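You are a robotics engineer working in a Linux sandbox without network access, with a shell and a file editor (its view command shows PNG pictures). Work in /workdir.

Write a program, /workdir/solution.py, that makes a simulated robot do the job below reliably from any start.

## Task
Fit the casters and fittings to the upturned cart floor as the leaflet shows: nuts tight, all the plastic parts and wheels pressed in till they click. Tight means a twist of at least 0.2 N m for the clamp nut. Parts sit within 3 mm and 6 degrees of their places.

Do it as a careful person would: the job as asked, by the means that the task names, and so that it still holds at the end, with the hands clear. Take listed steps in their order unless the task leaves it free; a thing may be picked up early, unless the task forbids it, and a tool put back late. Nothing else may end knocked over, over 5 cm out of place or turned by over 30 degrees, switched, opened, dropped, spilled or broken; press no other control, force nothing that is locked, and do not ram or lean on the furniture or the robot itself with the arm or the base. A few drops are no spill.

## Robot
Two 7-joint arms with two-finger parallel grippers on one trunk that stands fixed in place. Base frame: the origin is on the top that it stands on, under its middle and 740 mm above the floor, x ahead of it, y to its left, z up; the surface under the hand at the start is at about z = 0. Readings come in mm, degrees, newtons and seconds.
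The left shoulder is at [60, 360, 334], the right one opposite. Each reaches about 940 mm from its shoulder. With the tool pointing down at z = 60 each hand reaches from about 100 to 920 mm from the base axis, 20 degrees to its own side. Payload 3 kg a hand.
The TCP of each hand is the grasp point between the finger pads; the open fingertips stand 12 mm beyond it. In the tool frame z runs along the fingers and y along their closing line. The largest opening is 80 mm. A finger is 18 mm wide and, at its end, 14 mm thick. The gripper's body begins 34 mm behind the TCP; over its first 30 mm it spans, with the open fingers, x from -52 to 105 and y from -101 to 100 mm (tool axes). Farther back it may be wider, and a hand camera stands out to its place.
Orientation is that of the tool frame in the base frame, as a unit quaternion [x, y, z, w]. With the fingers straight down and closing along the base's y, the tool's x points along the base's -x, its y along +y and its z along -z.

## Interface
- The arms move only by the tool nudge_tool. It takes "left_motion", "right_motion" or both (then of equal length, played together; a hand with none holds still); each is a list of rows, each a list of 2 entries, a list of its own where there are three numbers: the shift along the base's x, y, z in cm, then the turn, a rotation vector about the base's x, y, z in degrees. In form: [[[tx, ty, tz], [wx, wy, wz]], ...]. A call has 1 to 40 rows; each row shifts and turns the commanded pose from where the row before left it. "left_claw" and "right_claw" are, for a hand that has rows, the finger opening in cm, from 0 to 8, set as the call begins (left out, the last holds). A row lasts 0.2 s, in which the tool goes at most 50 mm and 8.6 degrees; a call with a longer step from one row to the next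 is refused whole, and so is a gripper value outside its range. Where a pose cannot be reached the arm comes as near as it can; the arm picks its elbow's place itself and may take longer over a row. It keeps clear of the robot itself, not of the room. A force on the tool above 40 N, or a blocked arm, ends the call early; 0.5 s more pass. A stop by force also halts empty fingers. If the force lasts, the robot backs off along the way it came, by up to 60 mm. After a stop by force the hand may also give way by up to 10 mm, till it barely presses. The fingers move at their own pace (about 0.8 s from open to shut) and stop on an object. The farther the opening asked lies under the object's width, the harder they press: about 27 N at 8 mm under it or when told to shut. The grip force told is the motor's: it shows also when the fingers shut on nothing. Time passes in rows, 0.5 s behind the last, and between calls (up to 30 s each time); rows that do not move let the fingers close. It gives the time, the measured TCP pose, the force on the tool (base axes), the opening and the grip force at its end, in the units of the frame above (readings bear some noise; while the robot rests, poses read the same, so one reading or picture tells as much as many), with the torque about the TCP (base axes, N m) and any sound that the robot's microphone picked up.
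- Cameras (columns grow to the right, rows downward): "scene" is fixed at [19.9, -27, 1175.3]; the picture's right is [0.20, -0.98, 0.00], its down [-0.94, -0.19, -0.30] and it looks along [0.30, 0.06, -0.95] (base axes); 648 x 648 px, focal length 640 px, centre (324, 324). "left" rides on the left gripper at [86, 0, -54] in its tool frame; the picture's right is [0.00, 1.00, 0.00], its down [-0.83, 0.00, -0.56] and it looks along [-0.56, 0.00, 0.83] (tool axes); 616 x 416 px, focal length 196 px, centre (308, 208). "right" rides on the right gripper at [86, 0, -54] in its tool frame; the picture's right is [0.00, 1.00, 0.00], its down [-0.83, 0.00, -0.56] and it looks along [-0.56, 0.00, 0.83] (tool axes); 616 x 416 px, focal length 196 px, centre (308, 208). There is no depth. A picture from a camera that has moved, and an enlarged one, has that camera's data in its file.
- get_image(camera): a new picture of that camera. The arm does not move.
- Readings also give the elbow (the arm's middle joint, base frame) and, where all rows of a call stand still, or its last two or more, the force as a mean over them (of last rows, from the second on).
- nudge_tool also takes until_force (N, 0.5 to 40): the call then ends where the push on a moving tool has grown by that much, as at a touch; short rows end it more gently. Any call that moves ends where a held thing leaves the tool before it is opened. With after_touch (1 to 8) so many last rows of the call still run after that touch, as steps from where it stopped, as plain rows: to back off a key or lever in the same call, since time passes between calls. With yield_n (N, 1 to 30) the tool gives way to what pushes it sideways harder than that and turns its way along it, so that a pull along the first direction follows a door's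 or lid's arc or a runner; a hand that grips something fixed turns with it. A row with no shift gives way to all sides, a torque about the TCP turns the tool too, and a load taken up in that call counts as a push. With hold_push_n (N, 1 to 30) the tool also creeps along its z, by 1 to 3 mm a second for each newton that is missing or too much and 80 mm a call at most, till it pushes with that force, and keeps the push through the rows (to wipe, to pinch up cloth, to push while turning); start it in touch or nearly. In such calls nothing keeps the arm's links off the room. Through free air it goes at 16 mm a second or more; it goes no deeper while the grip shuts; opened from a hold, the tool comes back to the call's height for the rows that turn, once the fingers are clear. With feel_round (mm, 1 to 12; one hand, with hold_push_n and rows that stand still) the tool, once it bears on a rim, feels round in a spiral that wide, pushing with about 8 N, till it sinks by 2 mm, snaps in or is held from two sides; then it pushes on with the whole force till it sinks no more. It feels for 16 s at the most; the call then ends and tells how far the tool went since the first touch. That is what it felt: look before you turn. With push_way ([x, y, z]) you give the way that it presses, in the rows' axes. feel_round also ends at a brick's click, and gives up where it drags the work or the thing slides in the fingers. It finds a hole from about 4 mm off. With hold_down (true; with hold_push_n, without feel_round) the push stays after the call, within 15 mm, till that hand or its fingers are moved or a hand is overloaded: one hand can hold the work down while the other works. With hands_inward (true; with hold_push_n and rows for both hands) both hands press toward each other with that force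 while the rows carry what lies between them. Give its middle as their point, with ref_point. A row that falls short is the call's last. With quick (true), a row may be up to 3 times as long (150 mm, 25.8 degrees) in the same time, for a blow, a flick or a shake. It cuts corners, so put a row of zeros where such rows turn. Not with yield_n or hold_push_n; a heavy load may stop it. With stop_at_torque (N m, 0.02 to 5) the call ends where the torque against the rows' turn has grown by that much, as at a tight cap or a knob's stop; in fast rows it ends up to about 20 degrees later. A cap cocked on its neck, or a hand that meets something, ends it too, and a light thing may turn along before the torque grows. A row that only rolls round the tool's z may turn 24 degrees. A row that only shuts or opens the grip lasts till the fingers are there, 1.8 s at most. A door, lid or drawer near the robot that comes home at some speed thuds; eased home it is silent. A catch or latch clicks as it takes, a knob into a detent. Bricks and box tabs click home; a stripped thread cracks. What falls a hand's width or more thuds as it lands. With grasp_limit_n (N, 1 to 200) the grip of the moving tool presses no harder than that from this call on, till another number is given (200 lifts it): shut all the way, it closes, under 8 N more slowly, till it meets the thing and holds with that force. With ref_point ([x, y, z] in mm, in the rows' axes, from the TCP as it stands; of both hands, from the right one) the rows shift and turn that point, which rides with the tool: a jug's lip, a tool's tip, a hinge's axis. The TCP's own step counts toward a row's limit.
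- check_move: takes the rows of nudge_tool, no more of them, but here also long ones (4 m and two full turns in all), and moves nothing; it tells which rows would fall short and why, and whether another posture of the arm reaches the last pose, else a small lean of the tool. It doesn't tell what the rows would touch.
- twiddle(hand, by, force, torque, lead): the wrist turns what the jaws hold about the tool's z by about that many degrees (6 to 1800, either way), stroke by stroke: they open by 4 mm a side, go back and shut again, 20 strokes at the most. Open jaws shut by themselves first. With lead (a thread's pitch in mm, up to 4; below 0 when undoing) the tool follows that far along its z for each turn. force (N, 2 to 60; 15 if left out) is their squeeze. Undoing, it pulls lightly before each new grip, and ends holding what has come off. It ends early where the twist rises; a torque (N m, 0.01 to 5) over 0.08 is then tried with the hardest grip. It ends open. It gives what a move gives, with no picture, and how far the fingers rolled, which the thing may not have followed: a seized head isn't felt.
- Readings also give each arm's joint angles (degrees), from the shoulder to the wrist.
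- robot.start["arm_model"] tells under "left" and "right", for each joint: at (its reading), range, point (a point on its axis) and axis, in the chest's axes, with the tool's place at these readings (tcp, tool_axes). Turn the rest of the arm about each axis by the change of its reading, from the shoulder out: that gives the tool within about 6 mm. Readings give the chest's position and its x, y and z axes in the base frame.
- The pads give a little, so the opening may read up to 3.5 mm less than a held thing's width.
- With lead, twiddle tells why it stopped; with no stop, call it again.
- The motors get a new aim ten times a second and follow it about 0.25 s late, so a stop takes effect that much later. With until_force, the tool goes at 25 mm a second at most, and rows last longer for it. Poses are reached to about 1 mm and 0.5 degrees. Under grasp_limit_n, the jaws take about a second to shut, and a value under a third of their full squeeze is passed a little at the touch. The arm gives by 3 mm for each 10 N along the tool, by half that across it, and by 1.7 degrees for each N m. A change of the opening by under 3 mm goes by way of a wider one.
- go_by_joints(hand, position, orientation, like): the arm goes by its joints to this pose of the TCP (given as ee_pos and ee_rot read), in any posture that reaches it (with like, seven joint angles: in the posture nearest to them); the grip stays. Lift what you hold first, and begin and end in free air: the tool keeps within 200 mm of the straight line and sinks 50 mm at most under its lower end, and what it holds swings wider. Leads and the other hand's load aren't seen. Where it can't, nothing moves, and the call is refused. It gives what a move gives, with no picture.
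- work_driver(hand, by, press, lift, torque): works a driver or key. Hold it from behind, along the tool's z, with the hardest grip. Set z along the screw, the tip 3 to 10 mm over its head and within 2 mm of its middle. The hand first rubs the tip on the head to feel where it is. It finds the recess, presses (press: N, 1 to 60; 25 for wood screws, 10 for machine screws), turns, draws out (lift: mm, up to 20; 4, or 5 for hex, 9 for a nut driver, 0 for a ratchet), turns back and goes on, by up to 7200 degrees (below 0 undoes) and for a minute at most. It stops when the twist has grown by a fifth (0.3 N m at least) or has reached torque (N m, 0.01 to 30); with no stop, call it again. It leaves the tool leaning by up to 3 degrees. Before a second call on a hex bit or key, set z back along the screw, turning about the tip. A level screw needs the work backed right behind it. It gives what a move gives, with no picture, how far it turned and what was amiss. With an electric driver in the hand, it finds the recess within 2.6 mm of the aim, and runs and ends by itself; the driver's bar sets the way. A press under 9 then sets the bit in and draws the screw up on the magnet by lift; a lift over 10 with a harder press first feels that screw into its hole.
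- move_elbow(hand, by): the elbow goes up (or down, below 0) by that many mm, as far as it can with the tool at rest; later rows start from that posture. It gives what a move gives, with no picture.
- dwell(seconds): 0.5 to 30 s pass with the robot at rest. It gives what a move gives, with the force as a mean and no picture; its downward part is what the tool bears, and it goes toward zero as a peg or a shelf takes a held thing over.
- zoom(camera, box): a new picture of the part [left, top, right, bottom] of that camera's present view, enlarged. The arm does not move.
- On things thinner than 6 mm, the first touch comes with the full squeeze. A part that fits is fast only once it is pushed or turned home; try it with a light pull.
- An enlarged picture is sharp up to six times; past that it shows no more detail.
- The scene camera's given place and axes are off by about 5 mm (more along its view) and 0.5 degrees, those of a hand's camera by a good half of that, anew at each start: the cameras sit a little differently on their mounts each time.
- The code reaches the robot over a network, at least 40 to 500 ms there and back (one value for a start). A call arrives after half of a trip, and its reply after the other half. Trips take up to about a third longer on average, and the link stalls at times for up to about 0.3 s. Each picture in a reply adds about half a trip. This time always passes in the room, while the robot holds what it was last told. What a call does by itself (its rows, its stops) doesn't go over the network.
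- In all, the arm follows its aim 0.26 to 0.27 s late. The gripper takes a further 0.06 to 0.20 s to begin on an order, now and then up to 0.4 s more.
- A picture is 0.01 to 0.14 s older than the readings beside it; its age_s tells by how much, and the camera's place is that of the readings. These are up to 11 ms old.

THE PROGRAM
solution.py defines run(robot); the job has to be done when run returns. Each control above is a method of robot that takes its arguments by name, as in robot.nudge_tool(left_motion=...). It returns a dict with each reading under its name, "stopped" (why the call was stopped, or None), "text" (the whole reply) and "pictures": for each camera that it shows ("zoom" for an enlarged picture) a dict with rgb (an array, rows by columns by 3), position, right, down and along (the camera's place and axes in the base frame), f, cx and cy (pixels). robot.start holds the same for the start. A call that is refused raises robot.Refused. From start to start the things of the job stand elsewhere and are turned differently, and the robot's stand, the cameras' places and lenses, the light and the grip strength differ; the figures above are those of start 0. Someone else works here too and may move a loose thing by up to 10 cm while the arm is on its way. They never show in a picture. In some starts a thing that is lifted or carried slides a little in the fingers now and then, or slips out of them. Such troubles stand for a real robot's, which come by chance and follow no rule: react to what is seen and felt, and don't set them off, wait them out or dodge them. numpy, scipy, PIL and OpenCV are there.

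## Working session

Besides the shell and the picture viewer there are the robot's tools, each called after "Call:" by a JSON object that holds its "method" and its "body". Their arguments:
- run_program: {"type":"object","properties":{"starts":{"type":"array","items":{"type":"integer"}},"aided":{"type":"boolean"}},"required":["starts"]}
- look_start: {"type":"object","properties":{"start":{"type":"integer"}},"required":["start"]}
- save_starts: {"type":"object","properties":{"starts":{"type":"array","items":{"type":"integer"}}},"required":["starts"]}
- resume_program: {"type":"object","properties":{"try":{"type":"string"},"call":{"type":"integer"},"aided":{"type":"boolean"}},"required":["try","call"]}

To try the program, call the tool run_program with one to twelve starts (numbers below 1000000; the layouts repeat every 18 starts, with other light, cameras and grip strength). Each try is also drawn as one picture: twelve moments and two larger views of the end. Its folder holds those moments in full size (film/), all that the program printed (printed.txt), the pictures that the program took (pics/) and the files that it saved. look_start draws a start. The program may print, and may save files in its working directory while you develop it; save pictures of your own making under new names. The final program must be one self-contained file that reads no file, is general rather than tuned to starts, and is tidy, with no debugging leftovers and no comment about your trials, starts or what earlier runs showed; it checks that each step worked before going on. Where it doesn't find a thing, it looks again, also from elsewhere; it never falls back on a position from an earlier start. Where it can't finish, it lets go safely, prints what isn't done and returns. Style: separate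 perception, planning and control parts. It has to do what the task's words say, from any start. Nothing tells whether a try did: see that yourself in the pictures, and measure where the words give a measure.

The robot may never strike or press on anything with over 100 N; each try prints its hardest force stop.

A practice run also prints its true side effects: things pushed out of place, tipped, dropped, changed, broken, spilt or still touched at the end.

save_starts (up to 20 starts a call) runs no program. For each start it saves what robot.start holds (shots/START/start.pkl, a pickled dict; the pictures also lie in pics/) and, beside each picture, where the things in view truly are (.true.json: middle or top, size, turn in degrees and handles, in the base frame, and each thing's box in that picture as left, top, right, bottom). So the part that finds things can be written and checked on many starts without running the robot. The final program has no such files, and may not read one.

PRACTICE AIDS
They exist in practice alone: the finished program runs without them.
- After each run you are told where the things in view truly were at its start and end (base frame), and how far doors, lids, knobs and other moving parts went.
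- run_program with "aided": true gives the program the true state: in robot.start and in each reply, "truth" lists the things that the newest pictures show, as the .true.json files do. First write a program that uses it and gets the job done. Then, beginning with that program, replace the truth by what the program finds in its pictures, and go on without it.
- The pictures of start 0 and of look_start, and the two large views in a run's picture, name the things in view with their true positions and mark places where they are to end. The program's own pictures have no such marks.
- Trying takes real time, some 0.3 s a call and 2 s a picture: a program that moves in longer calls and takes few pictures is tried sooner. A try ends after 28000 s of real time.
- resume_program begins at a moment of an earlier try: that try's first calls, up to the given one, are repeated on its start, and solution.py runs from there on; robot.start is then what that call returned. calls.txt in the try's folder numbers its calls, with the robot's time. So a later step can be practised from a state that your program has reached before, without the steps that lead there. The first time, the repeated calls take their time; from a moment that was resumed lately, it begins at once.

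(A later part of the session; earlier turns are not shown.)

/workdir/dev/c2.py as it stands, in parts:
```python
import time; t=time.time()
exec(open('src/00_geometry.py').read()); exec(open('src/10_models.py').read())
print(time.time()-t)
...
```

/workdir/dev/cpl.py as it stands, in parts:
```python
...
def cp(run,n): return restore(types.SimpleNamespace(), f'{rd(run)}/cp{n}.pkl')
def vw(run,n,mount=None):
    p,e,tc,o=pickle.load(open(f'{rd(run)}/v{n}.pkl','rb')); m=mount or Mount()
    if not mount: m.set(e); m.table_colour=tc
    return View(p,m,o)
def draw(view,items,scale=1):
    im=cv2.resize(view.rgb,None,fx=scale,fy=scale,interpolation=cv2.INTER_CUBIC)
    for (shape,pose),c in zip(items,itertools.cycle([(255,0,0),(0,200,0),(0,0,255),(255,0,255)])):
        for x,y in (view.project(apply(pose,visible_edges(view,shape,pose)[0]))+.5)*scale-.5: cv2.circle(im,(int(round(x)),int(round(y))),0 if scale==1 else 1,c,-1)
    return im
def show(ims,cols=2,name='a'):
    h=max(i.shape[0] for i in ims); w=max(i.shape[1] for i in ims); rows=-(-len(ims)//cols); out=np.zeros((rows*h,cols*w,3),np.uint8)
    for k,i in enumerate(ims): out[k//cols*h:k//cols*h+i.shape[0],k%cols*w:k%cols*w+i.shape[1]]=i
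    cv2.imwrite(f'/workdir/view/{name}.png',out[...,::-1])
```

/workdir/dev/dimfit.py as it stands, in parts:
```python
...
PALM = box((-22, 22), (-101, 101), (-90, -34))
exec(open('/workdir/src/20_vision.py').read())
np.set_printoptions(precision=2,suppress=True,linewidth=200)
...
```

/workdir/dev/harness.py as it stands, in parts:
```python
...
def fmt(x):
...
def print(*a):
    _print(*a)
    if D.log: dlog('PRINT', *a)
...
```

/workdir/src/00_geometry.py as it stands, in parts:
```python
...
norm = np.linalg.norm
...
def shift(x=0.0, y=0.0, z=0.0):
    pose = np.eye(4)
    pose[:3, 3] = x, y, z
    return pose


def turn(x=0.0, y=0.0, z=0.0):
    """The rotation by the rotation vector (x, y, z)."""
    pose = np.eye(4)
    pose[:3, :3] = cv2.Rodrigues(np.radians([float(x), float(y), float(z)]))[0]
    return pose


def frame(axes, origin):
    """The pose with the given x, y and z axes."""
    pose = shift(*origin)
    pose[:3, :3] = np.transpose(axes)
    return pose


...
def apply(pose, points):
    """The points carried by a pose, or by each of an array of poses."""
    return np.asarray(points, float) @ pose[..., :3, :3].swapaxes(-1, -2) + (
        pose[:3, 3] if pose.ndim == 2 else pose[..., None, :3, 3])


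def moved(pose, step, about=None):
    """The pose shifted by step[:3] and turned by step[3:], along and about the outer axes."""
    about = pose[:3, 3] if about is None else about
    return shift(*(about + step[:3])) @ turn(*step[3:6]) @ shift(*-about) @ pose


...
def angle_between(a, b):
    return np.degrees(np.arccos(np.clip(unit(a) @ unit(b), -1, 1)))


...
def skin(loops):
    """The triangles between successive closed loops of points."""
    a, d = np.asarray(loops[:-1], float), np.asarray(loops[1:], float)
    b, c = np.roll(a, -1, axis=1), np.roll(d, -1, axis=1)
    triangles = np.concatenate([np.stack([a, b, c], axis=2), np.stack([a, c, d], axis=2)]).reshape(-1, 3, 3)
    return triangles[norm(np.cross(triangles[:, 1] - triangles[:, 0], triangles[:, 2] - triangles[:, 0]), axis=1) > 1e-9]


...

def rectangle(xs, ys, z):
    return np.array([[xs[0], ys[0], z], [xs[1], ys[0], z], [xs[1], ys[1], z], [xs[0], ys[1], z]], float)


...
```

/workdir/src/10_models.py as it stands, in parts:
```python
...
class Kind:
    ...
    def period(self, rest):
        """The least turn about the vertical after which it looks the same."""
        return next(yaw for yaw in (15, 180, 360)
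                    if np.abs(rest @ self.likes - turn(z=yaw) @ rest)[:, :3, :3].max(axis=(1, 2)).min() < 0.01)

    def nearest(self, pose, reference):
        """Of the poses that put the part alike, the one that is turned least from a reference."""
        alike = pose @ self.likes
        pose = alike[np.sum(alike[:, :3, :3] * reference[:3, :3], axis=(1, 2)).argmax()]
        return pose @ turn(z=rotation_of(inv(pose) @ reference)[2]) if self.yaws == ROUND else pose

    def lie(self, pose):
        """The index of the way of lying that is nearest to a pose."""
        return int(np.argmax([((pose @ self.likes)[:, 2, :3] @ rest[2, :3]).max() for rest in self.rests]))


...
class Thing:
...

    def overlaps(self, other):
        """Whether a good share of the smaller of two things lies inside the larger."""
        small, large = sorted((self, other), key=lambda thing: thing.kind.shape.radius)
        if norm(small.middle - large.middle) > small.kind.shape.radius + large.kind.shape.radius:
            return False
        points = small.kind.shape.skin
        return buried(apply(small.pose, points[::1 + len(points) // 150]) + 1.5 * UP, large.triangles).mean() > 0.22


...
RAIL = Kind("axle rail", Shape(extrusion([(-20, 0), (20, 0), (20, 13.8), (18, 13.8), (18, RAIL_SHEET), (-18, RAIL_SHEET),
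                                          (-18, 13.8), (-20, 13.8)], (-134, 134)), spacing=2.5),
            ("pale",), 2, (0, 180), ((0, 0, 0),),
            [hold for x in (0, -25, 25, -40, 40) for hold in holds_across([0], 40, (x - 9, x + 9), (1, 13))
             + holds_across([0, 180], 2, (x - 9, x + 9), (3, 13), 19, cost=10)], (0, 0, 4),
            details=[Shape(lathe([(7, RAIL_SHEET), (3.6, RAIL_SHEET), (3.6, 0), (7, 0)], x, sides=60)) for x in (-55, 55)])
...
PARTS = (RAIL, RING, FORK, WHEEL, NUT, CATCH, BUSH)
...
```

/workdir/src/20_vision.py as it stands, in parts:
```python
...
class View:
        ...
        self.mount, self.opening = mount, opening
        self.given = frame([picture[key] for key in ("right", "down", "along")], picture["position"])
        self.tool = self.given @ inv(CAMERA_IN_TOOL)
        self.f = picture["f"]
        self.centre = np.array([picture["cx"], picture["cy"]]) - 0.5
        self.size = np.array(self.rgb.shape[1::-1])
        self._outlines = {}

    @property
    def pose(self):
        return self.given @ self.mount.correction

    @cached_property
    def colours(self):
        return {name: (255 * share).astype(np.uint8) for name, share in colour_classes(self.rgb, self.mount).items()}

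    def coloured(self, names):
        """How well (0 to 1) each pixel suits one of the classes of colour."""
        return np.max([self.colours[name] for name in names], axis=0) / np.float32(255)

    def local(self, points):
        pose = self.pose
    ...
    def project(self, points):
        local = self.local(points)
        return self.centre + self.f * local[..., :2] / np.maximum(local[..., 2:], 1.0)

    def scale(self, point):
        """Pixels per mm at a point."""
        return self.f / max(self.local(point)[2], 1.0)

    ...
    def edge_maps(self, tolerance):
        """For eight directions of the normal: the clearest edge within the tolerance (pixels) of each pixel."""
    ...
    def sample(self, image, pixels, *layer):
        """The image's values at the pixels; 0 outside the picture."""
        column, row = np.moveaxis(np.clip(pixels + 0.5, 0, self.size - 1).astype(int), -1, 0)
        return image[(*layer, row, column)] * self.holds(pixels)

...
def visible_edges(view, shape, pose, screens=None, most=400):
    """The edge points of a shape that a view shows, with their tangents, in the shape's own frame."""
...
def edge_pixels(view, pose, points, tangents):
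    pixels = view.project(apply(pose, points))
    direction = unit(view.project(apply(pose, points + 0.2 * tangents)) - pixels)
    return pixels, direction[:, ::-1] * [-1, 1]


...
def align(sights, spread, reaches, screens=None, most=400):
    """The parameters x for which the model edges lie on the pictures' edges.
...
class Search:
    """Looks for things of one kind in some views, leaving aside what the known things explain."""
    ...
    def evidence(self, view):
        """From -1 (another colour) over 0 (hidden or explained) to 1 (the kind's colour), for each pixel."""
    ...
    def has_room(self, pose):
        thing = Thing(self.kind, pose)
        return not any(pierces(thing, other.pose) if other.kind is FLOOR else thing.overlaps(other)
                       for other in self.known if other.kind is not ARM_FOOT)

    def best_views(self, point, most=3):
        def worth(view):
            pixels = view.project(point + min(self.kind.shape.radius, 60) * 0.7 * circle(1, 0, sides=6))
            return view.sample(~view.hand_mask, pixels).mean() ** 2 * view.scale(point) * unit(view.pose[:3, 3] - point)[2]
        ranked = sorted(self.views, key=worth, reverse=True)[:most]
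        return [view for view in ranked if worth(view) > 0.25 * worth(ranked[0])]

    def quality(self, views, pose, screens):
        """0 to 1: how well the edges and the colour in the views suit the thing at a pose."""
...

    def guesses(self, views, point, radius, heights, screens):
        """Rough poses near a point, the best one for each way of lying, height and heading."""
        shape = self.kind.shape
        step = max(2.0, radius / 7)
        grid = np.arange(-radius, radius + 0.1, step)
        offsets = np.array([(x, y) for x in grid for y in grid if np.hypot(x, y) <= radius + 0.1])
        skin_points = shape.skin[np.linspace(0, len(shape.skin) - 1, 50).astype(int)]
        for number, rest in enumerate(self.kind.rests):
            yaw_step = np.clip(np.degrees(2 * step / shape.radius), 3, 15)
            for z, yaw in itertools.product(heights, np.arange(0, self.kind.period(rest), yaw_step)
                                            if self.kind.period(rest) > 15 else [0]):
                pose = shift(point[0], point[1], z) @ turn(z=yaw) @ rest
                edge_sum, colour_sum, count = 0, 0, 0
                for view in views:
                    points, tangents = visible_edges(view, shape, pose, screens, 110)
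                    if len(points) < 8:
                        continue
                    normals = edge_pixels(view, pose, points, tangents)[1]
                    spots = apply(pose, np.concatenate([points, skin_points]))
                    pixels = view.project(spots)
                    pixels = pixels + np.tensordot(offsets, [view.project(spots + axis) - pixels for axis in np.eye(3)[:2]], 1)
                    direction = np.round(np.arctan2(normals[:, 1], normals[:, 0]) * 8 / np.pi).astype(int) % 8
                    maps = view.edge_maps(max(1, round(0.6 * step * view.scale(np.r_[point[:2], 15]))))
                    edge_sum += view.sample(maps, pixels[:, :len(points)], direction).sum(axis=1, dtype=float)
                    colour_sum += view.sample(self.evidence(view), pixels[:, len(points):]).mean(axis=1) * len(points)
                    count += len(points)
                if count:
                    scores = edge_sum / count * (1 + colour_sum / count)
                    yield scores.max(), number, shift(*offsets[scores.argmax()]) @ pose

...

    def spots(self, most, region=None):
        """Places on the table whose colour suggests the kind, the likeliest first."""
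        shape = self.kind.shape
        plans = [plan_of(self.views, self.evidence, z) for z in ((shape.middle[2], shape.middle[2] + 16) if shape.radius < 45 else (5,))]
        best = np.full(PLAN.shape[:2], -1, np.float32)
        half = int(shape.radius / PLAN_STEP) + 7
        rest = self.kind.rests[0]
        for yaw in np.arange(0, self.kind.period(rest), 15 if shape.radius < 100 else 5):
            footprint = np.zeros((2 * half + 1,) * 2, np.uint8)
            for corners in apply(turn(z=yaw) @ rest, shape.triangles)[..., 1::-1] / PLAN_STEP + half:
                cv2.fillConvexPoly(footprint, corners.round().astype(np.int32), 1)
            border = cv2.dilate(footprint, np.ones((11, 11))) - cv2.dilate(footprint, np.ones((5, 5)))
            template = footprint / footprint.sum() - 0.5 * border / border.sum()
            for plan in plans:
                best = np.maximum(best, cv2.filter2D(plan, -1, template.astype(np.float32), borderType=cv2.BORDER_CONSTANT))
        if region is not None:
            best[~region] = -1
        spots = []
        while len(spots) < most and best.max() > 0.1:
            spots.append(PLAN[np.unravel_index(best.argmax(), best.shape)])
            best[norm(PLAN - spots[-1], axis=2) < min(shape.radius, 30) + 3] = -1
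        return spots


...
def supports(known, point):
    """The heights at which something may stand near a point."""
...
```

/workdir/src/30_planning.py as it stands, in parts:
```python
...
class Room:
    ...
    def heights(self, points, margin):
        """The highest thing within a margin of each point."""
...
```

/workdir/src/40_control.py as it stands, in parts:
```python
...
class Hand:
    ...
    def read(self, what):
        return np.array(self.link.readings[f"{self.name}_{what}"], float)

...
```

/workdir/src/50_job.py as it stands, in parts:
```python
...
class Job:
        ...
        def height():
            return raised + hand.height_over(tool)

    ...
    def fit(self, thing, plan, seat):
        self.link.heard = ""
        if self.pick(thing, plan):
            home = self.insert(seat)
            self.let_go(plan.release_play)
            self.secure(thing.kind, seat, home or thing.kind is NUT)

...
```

```bash
cd /workdir && cat K L && W=210 ./K 034 | head -120
```

```text
#!/bin/bash
# short log: drops plain moves
/workdir/L "$@" | grep -v -E '\] [lr] [0-9]+ \[[^]]*\] (\{claw: [0-9.]*\} |\{uf: (4|12)\} )?\([^)]*\) F \[[^]]*\] M \[[^]]*\] w [0-9.]+ $'
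#!/bin/bash
# L run from to
awk -v a=${2:-0} -v b=${3:-999999} '{n=substr($1,2)+0; if ($1 ~ /^\[/ && n>=a && n<=b) print}' /workdir/runs/$1*/log.txt | grep -v '   view' | sed -E "s/ r[0-9]+\]/]/; s/ +/ /g; s/'//g; s/(left|right)_claw/claw/; s/until_force/uf/; s/nudge //" | cut -c1-${W:-190}
[166 t0] CP pivot bush [309.39 216.12 7. ]
[166 t0] > fit pivot bush@[ 510.1 -253.8 19.9]L0,<right c20 w18 p6.0,6.0 o0 to(308.1,216.9,43.3 y-30.1 p10.0)>,(309.4,216.1,7.0 y-0.1 p180.0)
[168 t0] check right right hand would fall short: row 1 (row 1: joint 7 at its end (1 is at the shoulder); short by 18.0 mm and 16.0 degrees; another posture of the arm reaches the last pose)
[172 t513] = near pivot bush q0.84 pivot bush@[ 509.8 -254. 19.9]L0 was [ 510.1 -253.8 19.9]
[179 t525] r 5 [ 0. 0. 30.] {uf: 9} (508.1,-254.2,39.9 y14.8 p10.1) F [-0.2, 0.4, 0.7] M [0.03, -0.01, -0.08] w 16.4 TOUCH 4 ( 
[180 t534] r 40 [0. 0. 0.] {hold_push_n: 10} (507.9,-254.7,41.5 y14.8 p10.1) F [3.3, 0.9, -7.3] M [0.03, 0.0, -0.02] w 16.4 
[181 t543] r 40 [0. 0. 0.] {hold_push_n: 10} (507.8,-254.8,42.3 y14.8 p10.1) F [4.3, 0.9, -8.5] M [0.01, -0.05, 0.0] w 16.4 
[182 t552] r 40 [0. 0. 0.] {hold_push_n: 10} (507.6,-254.8,43.2 y14.8 p10.1) F [4.9, 1.3, -10.7] M [0.03, -0.01, -0.02] w 16.4 
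[183 t561] r 40 [0. 0. 0.] {hold_push_n: 10} (507.5,-254.9,44.3 y14.9 p10.2) F [3.7, 0.6, -11.3] M [0.0, -0.04, -0.01] w 16.4 
[184 t569] r 40 [0. 0. 0.] {hold_push_n: 10} (507.3,-253.7,48.5 y14.9 p10.1) F [-0.7, 0.2, 0.1] M [0.02, 0.01, -0.02] w 0.2 stopped in row 33 (right hand): the held thing left the tool; the commanded pose is no
[184 t569] ! fit TROUBLE the pivot bush is not in the fingers
[184 t569] PRINT Trying again: the pivot bush is not in the fingers.
[184 t569] > recover pivot bush,(309.4,216.1,7.0 y-0.1 p180.0)
[184 t569] > unload 
[187 t574] r 2 [ 0. 0. 15.7] {uf: 15} (507.3,-254.1,109.3 y14.8 p10.1) F [-1.4, -0.4, 0.5] M [0.03, 0.01, 0.02] w 7.8 
[187 t574] > take_stock [],[[ 508.77 -253.33 0. ]]
[187 t574] > look_at [ 508.77 -253.33 0. ],230,230
[191 t578] = find_parts [.],.,axle rail,0,. -> []
[191 t578] = find_parts [.],.,ring,0,. -> []
[191 t578] = find_parts [.],.,caster fork,0,. -> []
[191 t578] = near wheel q0.72 wheel@[ 409.9 -365.2 24.9]L0 was [ 406. -372.]
[191 t578] = near wheel q0.08 wheel@[ 392.6 -384.5 24.9]L0 was [ 384. -392.]
[191 t578] = near wheel q0.22 wheel@[ 646. -371.4 24.9]L0 was [ 652. -374.]
[191 t578] = near wheel q0.29 wheel@[ 632.1 -370.4 24.9]L0 was [ 626. -360.]
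[191 t578] = near wheel q0.05 wheel@[ 516.9 -248.5 32.9]L0 was [ 524. -244.]
[191 t578] = near wheel q0.00 False was [ 580. -358.]
[191 t578] = near wheel q0.03 wheel@[ 507.5 -300.8 40.9]L0 was [ 520. -300.]
[191 t578] = find_parts [.],.,wheel,2,. -> [[0.72,wheel@[ 409.9 -365.2 24.9]L0],[0.29,wheel@[ 632.1 -370.4 24.9]L0],[0.08,wheel@[ 392.6 -384.5 24.9]L0]]
[191 t578] > look_at [ 632.09 -370.37 24.9 ],170,66.15
[195 t587] = near wheel q0.72 wheel@[ 629.8 -370.3 24.9]L0 was [ 632.1 -370.4 24.9]
[195 t587] = find_parts [.,.],.,clamp nut,0,. -> []
[195 t587] = find_parts [.,.],.,door catch,0,. -> []
[195 t587] = find_parts [.,.],.,pivot bush,1,. -> [[0.87,pivot bush@[ 509.9 -254.1 27.9]L0],[0.31,pivot bush@[401.5 23.5 26. ]L2]]
[195 t587] CP pivot bush [309.39 216.12 7. ]
[195 t587] > fit pivot bush@[ 509.9 -254.1 27.9]L0,<right c20 w18 p6.0,6.0 o0 to(308.1,216.9,43.3 y-30.1 p10.0)>,(309.4,216.1,7.0 y-0.1 p180.0)
[201 t604] = near pivot bush q0.86 pivot bush@[ 507.4 -255.3 27.9]L0 was [ 509.9 -254.1 27.9]
[207 t615] ! fit TROUBLE the fingers didnt get hold of the pivot bush
[207 t615] PRINT Trying again: the fingers didnt get hold of the pivot bush.
[207 t615] > recover pivot bush,(309.4,216.1,7.0 y-0.1 p180.0)
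[208 t618] r 5 [ 0. 0. 61.6] {uf: 15} (505.8,-255.3,109.2 y14.9 p9.8) F [-0.1, -0.3, -0.6] M [-0.02, -0.01, 0.0] w 29.7 
[208 t618] > take_stock [],[[ 509.95 -254.14 0. ]]
[208 t618] > look_at [ 509.95 -254.14 0. ],230,230
[212 t622] = find_parts [.],.,axle rail,0,. -> []
[212 t622] = find_parts [.],.,ring,0,. -> []
[212 t622] = find_parts [.],.,caster fork,0,. -> []
[212 t622] = near wheel q0.72 wheel@[ 409.8 -365.2 24.9]L0 was [ 406. -372.]
[212 t622] = near wheel q0.08 wheel@[ 392.4 -384.7 24.9]L0 was [ 384. -392.]
[212 t622] = near wheel q0.22 wheel@[ 645.4 -372.2 24.9]L0 was [ 654. -376.]
[212 t622] = near wheel q0.31 wheel@[ 626.7 -370.3 24.9]L0 was [ 628. -362.]
[212 t622] = near wheel q0.12 wheel@[548.5 -4. 24.9]L0 was [538. -10.]
[212 t622] = near wheel q0.05 wheel@[555.6 8. 24.9]L0 was [560. 18.]
[212 t622] = near wheel q0.03 wheel@[ 508. -300.3 40.9]L0 was [ 520. -300.]
[212 t622] = find_parts [.],.,wheel,2,. -> [[0.72,wheel@[ 409.8 -365.2 24.9]L0],[0.31,wheel@[ 626.7 -370.3 24.9]L0],[0.12,wheel@[548.5 -4. 24.9]L0]]
[212 t622] > look_at [ 626.73 -370.28 24.9 ],170,66.15
[216 t630] = near wheel q0.74 wheel@[ 630.2 -370.3 24.9]L0 was [ 626.7 -370.3 24.9]
[216 t630] = find_parts [.,.],.,clamp nut,0,. -> []
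[216 t630] = find_parts [.,.],.,door catch,0,. -> []
[216 t630] = find_parts [.,.],.,pivot bush,1,. -> [[0.87,pivot bush@[ 510.2 -254.2 19.9]L0],[0.28,pivot bush@[406.4 23.9 26. ]L2]]
[216 t630] CP pivot bush [309.39 216.12 7. ]
[216 t630] > fit pivot bush@[ 510.2 -254.2 19.9]L0,<right c20 w18 p6.0,6.0 o0 to(308.1,216.9,43.3 y149.9 p-10.0)>,(309.4,216.1,7.0 y-0.1 p180.0)
[222 t649] = near pivot bush q0.66 pivot bush@[ 515.1 -254.8 27.9]L0 was [ 510.2 -254.2 19.9]
[231 t664] ! fit TROUBLE the fingers didnt get hold of the pivot bush
[231 t664] PRINT Trying again: the fingers didnt get hold of the pivot bush.
[231 t664] > recover pivot bush,(309.4,216.1,7.0 y-0.1 p180.0)
[232 t667] r 5 [ 0. 0. 62.3] {uf: 15} (513.8,-254.4,109.7 y179.8 p-10.0) F [0.7, -0.8, 0.5] M [0.01, -0.01, 0.01] w 30.1 
[232 t667] > take_stock [],[[ 510.24 -254.21 0. ]]
[232 t667] > look_at [ 510.24 -254.21 0. ],230,230
[236 t675] = find_parts [.],.,axle rail,0,. -> []
[236 t675] = find_parts [.],.,ring,0,. -> []
[236 t675] = find_parts [.],.,caster fork,0,. -> []
[236 t675] = near wheel q0.72 wheel@[ 409.7 -365.1 24.9]L0 was [ 406. -372.]
[236 t675] = near wheel q0.07 wheel@[ 390.3 -382.8 24.9]L0 was [ 384. -392.]
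[236 t675] = near wheel q0.14 wheel@[ 649.4 -378.6 24.9]L0 was [ 654. -376.]
[236 t675] = near wheel q0.31 wheel@[ 631.9 -369.9 24.9]L0 was [ 628. -362.]
[236 t675] = near wheel q0.03 wheel@[ 508.3 -299.1 25.2]L1 was [ 520. -300.]
[236 t675] = near wheel q0.00 False was [ 582. -362.]
[236 t675] = near wheel q0.02 wheel@[ 509.7 -239.9 32.9]L0 was [ 520. -246.]
[236 t675] = find_parts [.],.,wheel,2,. -> [[0.72,wheel@[ 409.7 -365.1 24.9]L0],[0.31,wheel@[ 631.9 -369.9 24.9]L0],[0.07,wheel@[ 390.3 -382.8 24.9]L0]]
[236 t675] > look_at [ 631.87 -369.9 24.9 ],170,66.15
[240 t683] = near wheel q0.74 wheel@[ 629.8 -370.5 24.9]L0 was [ 631.9 -369.9 24.9]
[240 t683] = find_parts [.,.],.,clamp nut,0,. -> []
[240 t683] = find_parts [.,.],.,door catch,0,. -> []
[240 t683] = find_parts [.,.],.,pivot bush,1,. -> [[0.86,pivot bush@[ 510. -254. 19.9]L0],[0.15,pivot bush@[ 410.3 -230.6 19.9]L0]]
[240 t683] CP pivot bush [309.39 216.12 7. ]
[240 t683] > fit pivot bush@[ 510. -254. 19.9]L0,<right c21 w18 p6.0,6.0 o0 to(308.1,216.9,43.3 y-30.1 p10.0)>,(309.4,216.1,7.0 y-0.1 p180.0)
[246 t699] = near pivot bush q0.84 pivot bush@[ 507.5 -253.3 27.9]L0 was [ 510. -254. 19.9]
[253 t711] ! fit TROUBLE the fingers didnt get hold of the pivot bush
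[253 t711] PRINT Trying again: the fingers didnt get hold of the pivot bush.
[253 t711] > recover pivot bush,(309.4,216.1,7.0 y-0.1 p180.0)
[254 t715] r 5 [ 0. 0. 62.8] {uf: 15} (506.3,-252.6,110.2 y-15.5 p10.0) F [-0.7, 0.1, -0.4] M [0.01, 0.01, -0.03] w 29.9 
[254 t715] > take_stock [],[[ 509.99 -253.98 0. ]]
[254 t715] > look_at [ 509.99 -253.98 0. ],230,230
[258 t719] = find_parts [.],.,axle rail,0,. -> []
[258 t719] = find_parts [.],.,ring,0,. -> []
[258 t719] = find_parts [.],.,caster fork,0,. -> []
[258 t719] = near wheel q0.72 wheel@[ 409.7 -365.1 24.9]L0 was [ 406. -372.]
[258 t719] = near wheel q0.07 wheel@[ 389.8 -383.1 24.9]L0 was [ 384. -392.]
[258 t719] = near wheel q0.20 wheel@[ 645.8 -374.5 24.9]L0 was [ 656. -380.]
[258 t719] = near wheel q0.38 wheel@[ 628.7 -370.6 24.9]L0 was [ 632. -362.]
[258 t719] = near wheel q0.04 wheel@[ 508.7 -298.8 25.2]L1 was [ 520. -300.]
[258 t719] = near wheel q0.12 wheel@[549.9 -12. 24.9]L0 was [540. -8.]
[258 t719] = near wheel q0.00 False was [ 306. -352.]
[258 t719] = find_parts [.],.,wheel,2,. -> [[0.72,wheel@[ 409.7 -365.1 24.9]L0],[0.38,wheel@[ 628.7 -370.6 24.9]L0],[0.12,wheel@[549.9 -12. 24.9]L0]]
[258 t719] > look_at [ 628.67 -370.64 24.9 ],170,66.15
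[262 t727] = near wheel q0.74 wheel@[ 630.1 -370.4 24.9]L0 was [ 628.7 -370.6 24.9]
[262 t727] = find_parts [.,.],.,clamp nut,0,. -> []
[262 t727] = find_parts [.,.],.,door catch,0,. -> []
[262 t727] = find_parts [.,.],.,pivot bush,1,. -> [[0.87,pivot bush@[ 509.7 -254.1 27.9]L0],[0.26,pivot bush@[406.5 20.5 26. ]L2]]
[262 t727] CP pivot bush [309.39 216.12 7. ]
[262 t727] > fit pivot bush@[ 509.7 -254.1 27.9]L0,<right c21 w18 p6.0,6.0 o0 to(309.4,216.1,42.9 y-150.1 p0.0)>,(309.4,216.1,7.0 y-0.1 p180.0)
[268 t746] = near pivot bush q0.69 pivot bush@[ 514. -255.6 27.9]L0 was [ 509.7 -254.1 27.9]
[274 t758] ! fit TROUBLE the fingers didnt get hold of the pivot bush
[274 t758] PRINT Trying again: the fingers didnt get hold of the pivot bush.
[274 t758] > recover pivot bush,(309.4,216.1,7.0 y-0.1 p180.0)
[275 t761] r 5 [ 0. 0. 63.1] {uf: 15} (513.8,-256.3,109.7 y164.7 p0.3) F [-0.4, 0.1, 0.2] M [-0.06, -0.02, 0.02] w 30.2 
[275 t761] > take_stock [],[[ 509.67 -254.08 0. ]]
[275 t761] > look_at [ 509.67 -254.08 0. ],230,230
[279 t769] = find_parts [.],.,axle rail,0,. -> []
[279 t769] = find_parts [.],.,ring,0,. -> []
[279 t769] = find_parts [.],.,caster fork,0,. -> []
```

```bash
cd /workdir && W=200 ./L 034 275 600 | grep -v -E "near wheel|find_parts|look_at|take_stock|> recover|PRINT|CP " | grep -E "TROUBLE|near pivot|hold_push|uf: 9|in_hand|> fit|> set|stopped|> unload" | head -60
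```

```text
[283 t776] > fit pivot bush@[ 510.2 -254.2 19.9]L0,<right c21 w18 p6.0,6.0 o0 to(309.4,216.1,42.9 y-150.1 p0.0)>,(309.4,216.1,7.0 y-0.1 p180.0)
[289 t790] = near pivot bush q0.81 pivot bush@[ 509.2 -250.6 27.9]L0 was [ 510.2 -254.2 19.9]
[297 t803] r 1 [0. 0. 0.] {claw: 3.0} (509.1,-250.4,47.1 y-75.2 p-0.2) F [0.4, -0.4, 0.9] M [0.02, 0.05, -0.01] w 5.4 stopped in row 1 (right hand): the force on the tool passed its limit at 40 N (the
[297 t803] ! fit TROUBLE the fingers didnt get hold of the pivot bush
[306 t819] > fit pivot bush@[ 510.4 -253.8 19.9]L0,<right c21 w18 p6.0,6.0 o0 to(309.4,216.1,42.9 y-150.1 p0.0)>,(309.4,216.1,7.0 y-0.1 p180.0)
[312 t831] = near pivot bush q0.70 pivot bush@[ 512.8 -257.5 27.9]L0 was [ 510.4 -253.8 19.9]
[320 t845] ! fit TROUBLE the fingers didnt get hold of the pivot bush
[333 t870] > fit pivot bush@[ 510.3 -254.2 19.9]L0,<right c21 w18 p6.0,6.0 o0 to(309.4,216.1,42.9 y-150.1 p0.0)>,(309.4,216.1,7.0 y-0.1 p180.0)
[339 t889] = near pivot bush q0.80 pivot bush@[ 507.9 -251.3 27.9]L0 was [ 510.3 -254.2 19.9]
[345 t900] ! fit TROUBLE the fingers didnt get hold of the pivot bush
[354 t916] > fit pivot bush@[ 510.1 -254.1 19.9]L0,<right c21 w18 p6.0,6.0 o0 to(309.4,216.1,42.9 y-150.1 p0.0)>,(309.4,216.1,7.0 y-0.1 p180.0)
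[360 t932] = near pivot bush q0.67 pivot bush@[ 509.5 -252.7 19.9]L0 was [ 510.1 -254.1 19.9]
[366 t944] r 5 [ 0. 0. 30.] {uf: 9} (509.5,-252.5,39.2 y104.8 p0.2) F [0.3, 0.6, 0.3] M [-0.01, 0.0, 0.0] w 17.0 TOUCH 4 ( stops so far: 1, the hardest at 40 N {stops so far: 1, the hardest at 40 N}
[367 t953] r 40 [0. 0. 0.] {hold_push_n: 10} (509.3,-252.7,39.8 y104.8 p0.1) F [2.7, 0.6, -8.8] M [0.04, -0.01, 0.02] w 17.0 stops so far: 1, the hardest at 40 N {stops so far: 1, the hardest at 40 N}
[368 t962] r 40 [0. 0. 0.] {hold_push_n: 10} (509.3,-252.5,40.5 y104.8 p0.1) F [1.1, 0.4, -10.2] M [0.01, 0.0, 0.01] w 17.0 stops so far: 1, the hardest at 40 N {stops so far: 1, the hardest at 40 N}
[369 t971] r 40 [0. 0. 0.] {hold_push_n: 10} (509.3,-252.6,41.2 y104.8 p0.1) F [1.4, 0.0, -9.0] M [0.01, 0.01, 0.03] w 17.0 stops so far: 1, the hardest at 40 N {stops so far: 1, the hardest at 40 N}
[370 t980] r 40 [0. 0. 0.] {hold_push_n: 10} (509.4,-252.8,41.9 y104.8 p0.1) F [1.0, 1.0, -9.9] M [0.05, 0.0, -0.03] w 17.0 stops so far: 1, the hardest at 40 N {stops so far: 1, the hardest at 40 N}
[371 t989] r 40 [0. 0. 0.] {hold_push_n: 10} (509.4,-252.7,42.3 y104.8 p0.1) F [1.1, 0.1, -11.0] M [0.03, -0.02, 0.01] w 17.0 stops so far: 1, the hardest at 40 N {stops so far: 1, the hardest at 40 N
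[372 t998] r 40 [0. 0. 0.] {hold_push_n: 10} (508.9,-252.5,126.3 y104.8 p0.2) F [0.6, -0.1, 0.2] M [-0.02, -0.02, -0.04] w 17.0 stops so far: 1, the hardest at 40 N {stops so far: 1, the hardest at 40
[377 t1006] = in_hand pivot bush q0.77 [ 2.96 -0.08 -4.45 0.03 0.38 0. ]
[377 t1006] ! insert TROUBLE the pivot bush has slid too far in the fingers
[377 t1006] ! fit TROUBLE the pivot bush has slid too far in the fingers
[377 t1006] > unload 
[389 t1038] = near pivot bush q0.88 pivot bush@[ 533.7 -404.6 11.9]L0 was [ 534. -404.]
[389 t1038] = near pivot bush q0.00 False was [ 400. -226.]
[389 t1038] = near pivot bush q0.06 pivot bush@[ 411.7 -245.6 24.6]L1 was [ 410. -242.]
[389 t1038] = near pivot bush q0.00 False was [ 522. -226.]
[389 t1038] = near pivot bush q0.00 False was [ 410. -324.]
[389 t1038] = near pivot bush q0.04 pivot bush@[ 523.4 -323.5 27.9]L3 was [ 522. -320.]
[389 t1038] > fit pivot bush@[ 533.7 -404.6 11.9]L0,<right c20 w18 p6.0,6.0 o0 to(308.1,216.9,43.3 y-30.1 p10.0)>,(309.4,216.1,7.0 y-0.1 p180.0)
[395 t1051] = near pivot bush q0.83 pivot bush@[ 533.9 -404.8 11.9]L0 was [ 533.7 -404.6 11.9]
[403 t1066] r 5 [ 0. 0. 30.] {uf: 9} (531.9,-404.2,61.8 y-0.2 p9.6) F [-0.5, -0.7, 0.0] M [0.0, 0.02, 0.04] w 16.5 stops so far: 1, the hardest at 40 N {stops so far: 1, the hardest at 40 N}
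[409 t1076] = in_hand pivot bush q0.87 [ 1.05 0.07 -0.84 -0.01 -0.13 -0. ]
[426 t1105] > set_aside pivot bush@[ 188.1 -208.4 9. ]L2,<left c35 w18 p6.0,6.0 o0 to(403.8,-139.8,18.4 y-15.0 p30.0)>
[434 t1142] = near pivot bush q0.77 pivot bush@[ 188.6 -208.9 9. ]L2 was [ 188.1 -208.4 9. ]
[434 t1142] > set_aside pivot bush@[ 188.6 -208.9 9. ]L2,<left c36 w18 p6.0,6.0 o0 to(407.9,-140.9,17.7 y-15.0 p30.0)>
[440 t1166] = near pivot bush q0.77 pivot bush@[ 188.7 -208.9 9. ]L2 was [ 188.6 -208.9 9. ]
[446 t1178] l 5 [ 0. 0. 30.] {uf: 9} (200.8,-216.7,47.8 y-31.7 p30.1) F [-0.7, -1.2, -0.2] M [-0.04, -0.01, 0.02] w 16.1 stops so far: 1, the hardest at 40 N {stops so far: 1, the hardest at 40 N}
[452 t1184] = in_hand pivot bush q0.72 [-0.4 0.01 -0.11 -0. -0.12 0. ]
[458 t1198] > set_aside pivot bush@[ 393.6 -137.1 9. ]L2,<left c26 w18 p6.0,6.0 o0 to(631.3,-226.0,26.7 y180.0 p60.0)>
[464 t1215] = near pivot bush q0.54 pivot bush@[ 394.4 -137.6 9. ]L2 was [ 393.6 -137.1 9. ]
[471 t1228] l 5 [ 0. 0. 30.] {uf: 9} (408.4,-141.5,48.0 y164.7 p-30.1) F [0.2, 0.7, 0.7] M [-0.01, -0.01, 0.0] w 16.4 stops so far: 1, the hardest at 40 N {stops so far: 1, the hardest at 40 N}
[477 t1238] = in_hand pivot bush q0.77 [-0.31 -0.02 0.25 0. 0.31 0.01]
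[484 t1252] > fit pivot bush@[ 640. -226. 11.9]L0,<right c16 w18 p6.0,6.0 o0 to(309.0,-23.9,42.9 y-120.1 p0.0)>,(309.0,-23.9,7.0 y-0.1 p180.0)
[495 t1280] = near pivot bush q0.82 pivot bush@[ 640.5 -225.8 11.9]L0 was [ 640. -226. 11.9]
[501 t1292] r 5 [ 0. 0. 30.] {uf: 9} (640.0,-225.9,59.7 y15.1 p-0.1) F [-0.4, 0.0, -0.4] M [0.03, -0.07, 0.0] w 16.8 stops so far: 1, the hardest at 40 N {stops so far: 1, the hardest at 40 N}
[508 t1308] = in_hand pivot bush q0.81 [ 1.01 0.12 -0.66 -0.02 -0.15 0.01]
```

```bash
cd /workdir && cp -r src src_bak_0330 && python - <<'E'
def sub(f,a,b,n=1):
    s=open(f).read(); assert s.count(a)>=1,(f,a); s=s.replace(a,b,n); open(f,'w').write(s)
f='src/10_models.py'
sub(f,'''    def lie(self, pose):
        """The index of the way of lying that is nearest to a pose."""
        return int(np.argmax([((pose @ self.likes)[:, 2, :3] @ rest[2, :3]).max() for rest in self.rests]))
''','''    def gap(self, pose, other):
        """How far apart two poses put the part, at the most."""
        return norm(apply(self.nearest(pose, other) - other, self.shape.corners), axis=1).max()

    def tilts_from_rest(self, pose):
        """The angle between a pose and each way of lying."""
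        return np.degrees(np.arccos([min(1, ((pose @ self.likes)[:, 2, :3] @ rest[2, :3]).max()) for rest in self.rests]))

    def lie(self, pose):
        """The index of the way of lying that is nearest to a pose."""
        return int(self.tilts_from_rest(pose).argmin())

    def tumbles(self, step):
        """Poses on the ground in all the tilts that it may come to have, about a step apart at its corners."""
        corners, poses = self.shape.corners - self.shape.middle, []
        left = Rotation.random(3000, 0).as_matrix()
        left = np.r_[np.array(self.rests)[:, :3, :3], left[np.ptp(left[:, 2] @ corners.T, axis=1) < 110]]
        while len(left):
            poses.append(shift(z=-(corners @ left[0, 2]).min()) @ frame(left[0].T, (0, 0, 0)) @ shift(*-self.shape.middle))
            for up in (poses[-1] @ self.likes)[:, 2, :3]:
                left = left[np.abs((left[:, 2] - up) @ corners.T).max(axis=1) > step]
        return poses
''')
sub(f,'''    def overlaps(self, other):''','''    @property
    def askew(self):
        """Whether it lies in a way in which it can't rest on level ground."""
        return self.kind.tilts_from_rest(self.pose).min() > 7

    def overlaps(self, other):''')
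f='src/20_vision.py'
s=open(f).read()
a=s.index('    def guesses(self'); b=s.index('    def spots(self')
s=s[:a]+'''    def scan(self, views, pose, offsets, step, screens):
        """(score, pose) for the offset, on a grid of that step, at which a pose suits the views best."""
        shape, edge_sum, colour_sum, count = self.kind.shape, 0, 0, 0
        skin_points = shape.skin[np.linspace(0, len(shape.skin) - 1, 50).astype(int)]
        for view in views:
            points, tangents = visible_edges(view, shape, pose, screens, 110)
            if len(points) < 8:
                continue
            normals = edge_pixels(view, pose, points, tangents)[1]
            spots = apply(pose, np.concatenate([points, skin_points]))
            pixels = view.project(spots)
            pixels = pixels + np.tensordot(offsets, [view.project(spots + axis) - pixels for axis in np.eye(3)], 1)
            direction = np.round(np.arctan2(normals[:, 1], normals[:, 0]) * 8 / np.pi).astype(int) % 8
            maps = view.edge_maps(max(1, round(0.6 * step * view.scale(np.r_[apply(pose, shape.middle)[:2], 15]))))
            edge_sum += view.sample(maps, pixels[:, :len(points)], direction).sum(axis=1, dtype=float)
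            colour_sum += view.sample(self.evidence(view), pixels[:, len(points):]).mean(axis=1) * len(points)
            count += len(points)
        scores = edge_sum / count * (1 + colour_sum / count) if count else np.zeros(1)
        return scores.max(), shift(*offsets[scores.argmax()]) @ pose

    def refine(self, views, pose, screens, reach=3.0, level=True):
        """The pose nearby at which the edges fit; if level, at the same height and tilt."""
        shape = self.kind.shape
        middle = apply(pose, shape.middle)
        reaches = np.geomspace(reach, max(0.6, min(reach, 2 / views[0].scale(middle))), 4 if level else 6)
        axes = np.eye(6)[[0, 1, 5]] if level else np.eye(6)
        step = align(lambda x: [(view, shape, moved(pose, x @ axes, middle)) for view in views],
                     axes @ [reach, reach, reach, 8, 8, 5], reaches, screens, 250)
        return moved(pose, step @ axes, middle)

    def near(self, point, radius, heights=(0.0,)):
        """(quality, pose) of the best fit that rests at one of the heights, with its middle about within a radius of a point."""
        kind, step = self.kind, max(2.0, radius / 7)
        point = np.r_[point[:2], heights[-1] + kind.shape.middle[2]]
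        views, screens, ranked = self.best_views(point), self.screens(point), []
        for (number, rest), z in itertools.product(enumerate(kind.rests), heights):
            yaw_step = np.clip(np.degrees(2 * step / kind.shape.radius), 3, 15)
            for yaw in np.arange(0, kind.period(rest), yaw_step) if kind.period(rest) > 15 else [0]:
                pose = shift(point[0], point[1], z) @ turn(z=yaw) @ rest
                ranked.append((*self.scan(views[:2], pose, disc(radius, step), step, screens), number))
        ranked.sort(key=lambda guess: -guess[0])
        fits, tried = [(0.0, None)], []
        for score, pose, number in ranked:
            alike = [other for way, other in tried if way == number]
            if score <= 0.7 * ranked[0][0] or len(alike) >= 3 or any(
                    angle_between(pose[:2, :3].ravel(), other[:2, :3].ravel()) < 20 and abs(pose[2, 3] - other[2, 3]) < 1
                    for other in alike):
                continue
            tried.append((number, pose))
            pose = self.refine(views, pose, screens, max(3.0, radius / 5))
            if self.has_room(pose):
                fits.append((self.quality(views, pose, screens) * (0.95 if number else 1), pose))
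        return max(fits, key=lambda fit: fit[0])

    def tumbled(self, point, radius, guesses=()):
        """(quality, pose) of the best fit near a point, at any tilt and height. This takes views from several sides."""
        kind, step = self.kind, max(4.0, self.kind.shape.radius / 11)
        screens, offsets = self.screens(point), disc(radius, step, np.arange(0, 45, step))
        poses = [shift(point[0], point[1]) @ turn(z=yaw) @ pose for pose in kind.tumbles(1.2 * step)
                 for yaw in np.arange(0, 360, np.degrees(1.7 * step / kind.shape.radius))]
        tried = list(guesses)
        for _, pose in sorted((self.scan(self.views, pose, offsets, step, None) for pose in poses), key=lambda guess: -guess[0]):
            if len(tried) < 40 and all(kind.gap(pose, other) > 1.5 * step for other in tried):
                tried.append(pose)
        fits = [self.refine(self.views, pose, screens, step, level=False) for pose in tried]
        return max(((self.quality(self.views, pose, screens), pose) for pose in fits if self.has_room(pose)),
                   key=lambda fit: fit[0], default=(0.0, None))

'''+s[b:]
open(f,'w').write(s)
sub('src/00_geometry.py','''def rectangle(''','''def disc(radius, step, heights=(0.0,)):
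    """The points of a grid that lie within a radius of the z axis."""
    grid = np.arange(-radius, radius + 0.1, step)
    return np.array([(x, y, z) for x in grid for y in grid for z in heights if np.hypot(x, y) <= radius + 0.1])


def rectangle(''')
E
cat > dev/t20.py <<'E'
from cpl import *
cv2.setNumThreads(1)
for k in PARTS:
    step=max(4,k.shape.radius/11); t=time.time(); n=len(k.tumbles(1.2*step)); print(k.name, round(k.shape.radius), n, n*int(360/np.degrees(1.7*step/k.shape.radius)), f'{time.time()-t:.1f}s', len(k.shape.points), len(k.shape.triangles))
job=cp('023_start5',247)
V=[vw('023_start5',n) for n in (247, 253, 263, 269, 275, 281, 291)]
for v in V: print(v.pose[:3,3], v.f)
show([v.rgb for v in V[:6]],3)
E
cd dev && export OMP_NUM_THREADS=1 OPENBLAS_NUM_THREADS=1 && python t20.py
```

```text
axle rail 136 19 760 0.0s 964 28
ring 51 25 1000 0.7s 3312 768
caster fork 52 327 13080 0.1s 1232 84
wheel 26 7 168 0.4s 2240 768
clamp nut 17 8 120 0.1s 2040 336
door catch 23 63 1323 0.0s 1396 80
pivot bush 14 8 104 0.1s 1272 336
[488.37  34.28 228.76] 208.4
[473.52  36.56 115.16] 195.9
[523.4  110.1  228.07] 207.9
[462.6    6.29 148.01] 217.0
[459.12   9.31 145.64] 218.6
[468.69   6.63 146.42] 223.0
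[525.5  112.87 226.05] 205.8
```

View /workdir/view/a.png

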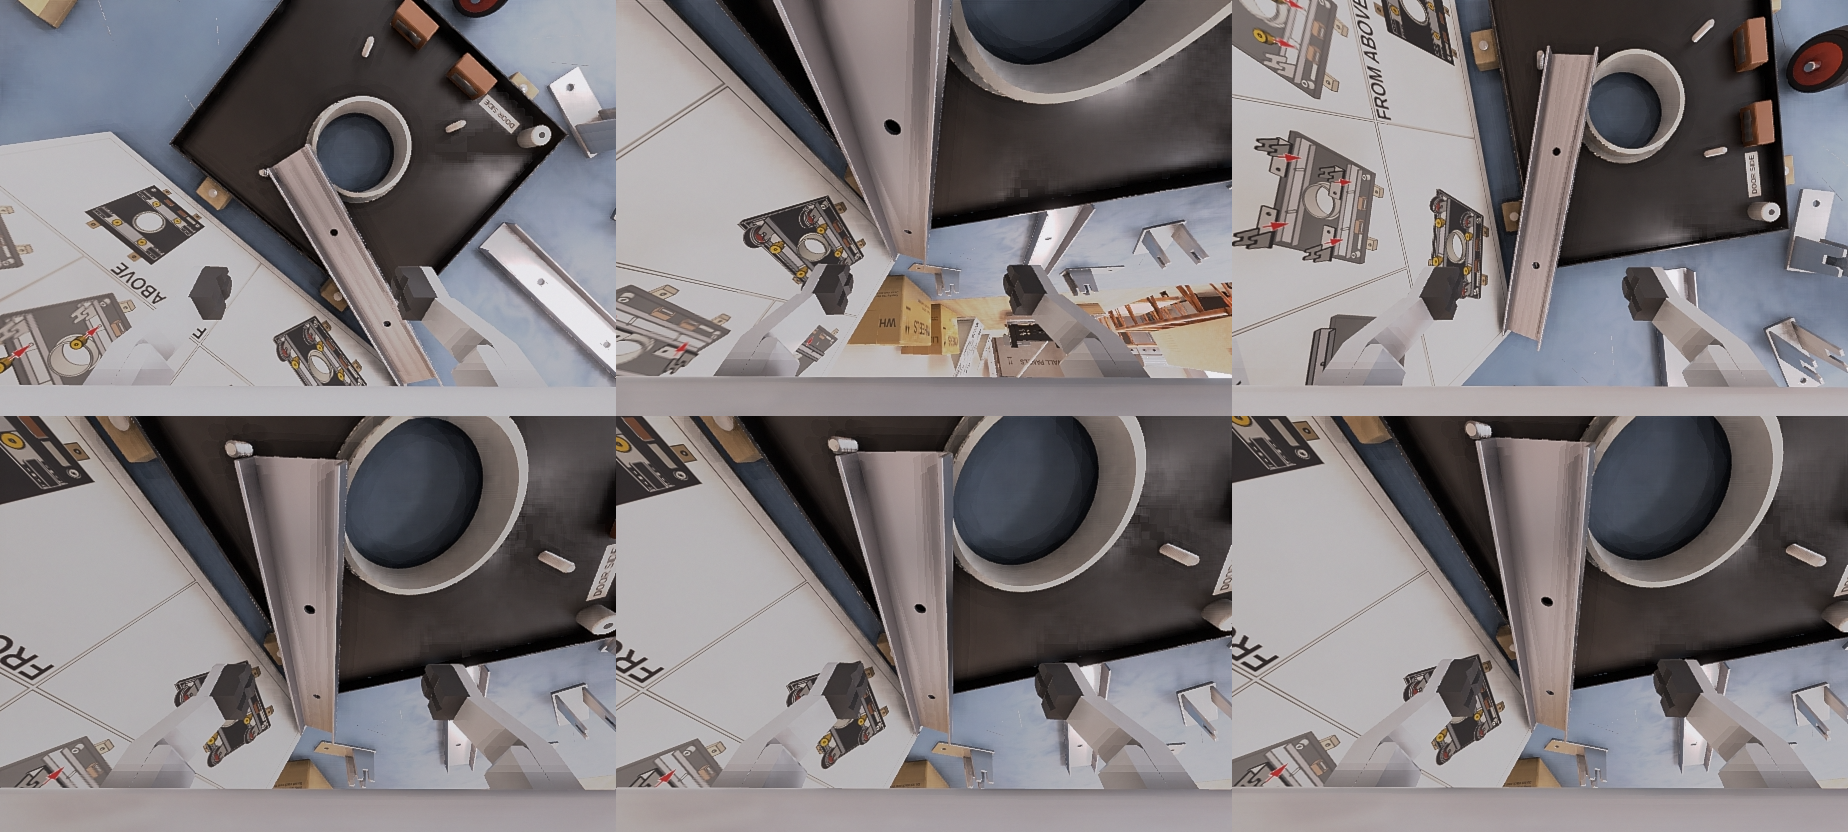

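```bash
cd /workdir && sed -i 's|kind, step = self.kind, max(4.0, self.kind.shape.radius / 11)|kind, step = self.kind, np.clip(self.kind.shape.radius / 6, 4, 12)|' src/20_vision.py && cat > dev/t20.py <<'E'
from cpl import *
cv2.setNumThreads(1)
job=cp('023_start5',247)
V=[vw('023_start5',n) for n in (247, 263, 269)]
for t in job.things: 
    if t.kind is RAIL: print(fmt(t))
known=[t for t in job.things if not (t.kind is RAIL and t.middle[2]>15)]
S=Search(V,RAIL,known); t=time.time(); sp=S.spots(3); print(sp, time.time()-t)
for p in sp[:1]:
    q,pose=S.near(p,20,supports(known,p)); print('rest',q,fmt(Thing(RAIL,pose)),time.time()-t)
    q,pose=S.tumbled(np.r_[p,30],48); print(q,fmt(Thing(RAIL,pose)),RAIL.tilts_from_rest(pose),time.time()-t)
show([draw(v,[(RAIL.shape,pose)]) for v in V],3)
E
cd dev && export OMP_NUM_THREADS=1 OPENBLAS_NUM_THREADS=1 && python t20.py
```

```text
axle rail@[399.2 353.6   6.9]L0
axle rail@[523.1 126.7  23.9]L0
[array([522., 138.]), array([512., 106.]), array([532., 170.])] 1.4060893058776855
rest 0.6606849267034604 axle rail@[522.  129.5  23.9]L0 2.324899911880493
0.8153691527844302 axle rail@[523.4 127.5  30.2]L0 [170.78] 15.005170583724976
```

View /workdir/view/a.png

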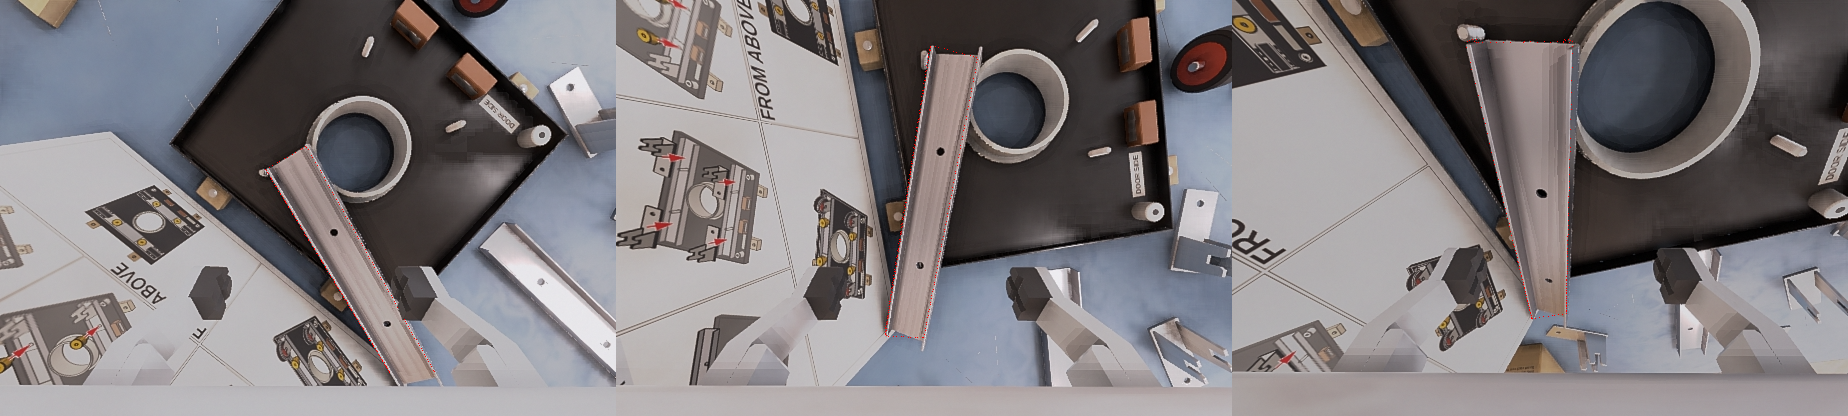

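```bash
cd /workdir && python - <<'E'
def sub(f,a,b,n=1):
    s=open(f).read(); assert s.count(a)>=1,(f,a); s=s.replace(a,b,n); open(f,'w').write(s)
sub('src/20_vision.py','''        fits = [self.refine(self.views, pose, screens, step, level=False) for pose in tried]
        return max(((self.quality(self.views, pose, screens), pose) for pose in fits if self.has_room(pose)),
                   key=lambda fit: fit[0], default=(0.0, None))
''','''        poses = [self.refine(self.views, pose, screens, step, level=False) for pose in tried]
        fits = [(self.quality(self.views, pose, screens), pose) for pose in poses if self.has_room(pose)]

        def merit(fit):
            return fit[0] * sum(len(visible_edges(view, kind.shape, fit[1], screens, 5000)[0]) for view in self.views) ** 0.5
        self.dbg = sorted(((merit(f), *f) for f in fits), key=lambda f: -f[0])
        return max(fits, key=merit, default=(0.0, None))
''')
E
cat >> dev/t20.py <<'E'
for m,q,p in S.dbg[:12]: print(f'{m:.1f} {q:.2f}',fmt(Thing(RAIL,p)),p[2,:3])
E
cd dev && export OMP_NUM_THREADS=1 OPENBLAS_NUM_THREADS=1 && python t20.py
```

```text
axle rail@[399.2 353.6   6.9]L0
axle rail@[523.1 126.7  23.9]L0
[array([522., 138.]), array([512., 106.]), array([532., 170.])] 1.1140437126159668
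rest 0.6606849267034604 axle rail@[522.  129.5  23.9]L0 2.0276620388031006
0.7366653937652825 axle rail@[521.8 128.5  36.1]L0 [14.75] 15.870328426361084
33.3 0.74 axle rail@[521.8 128.5  36.1]L0 [-0.15  0.21  0.97]
29.7 0.66 axle rail@[522.  128.1  31. ]L0 [0.12 0.29 0.95]
27.9 0.63 axle rail@[522.5 129.1  30.5]L0 [0.05 0.24 0.97]
27.7 0.63 axle rail@[521.5 124.8  34.3]L0 [0.02 0.27 0.96]
25.3 0.82 axle rail@[523.4 127.5  30.2]L0 [-0.09  0.13 -0.99]
24.3 0.53 axle rail@[521.6 125.9  46.4]L0 [ 0.28 -0.59  0.76]
22.8 0.79 axle rail@[522.4 127.4  26.9]L0 [-0.1  -0.05 -0.99]
22.8 0.69 axle rail@[521.5 126.   35.4]L0 [-0.16 -0.42 -0.89]
22.1 0.76 axle rail@[522.6 127.5  26.4]L0 [ 0.06 -0.11 -0.99]
20.2 0.48 axle rail@[514.5 125.4  31. ]L0 [-0.07 -0.75  0.66]
19.1 0.47 axle rail@[520.3 127.9  51. ]L0 [ 0.17 -0.63  0.76]
18.3 0.45 axle rail@[511.  134.1  47.4]L0 [0.22 0.96 0.18]
```

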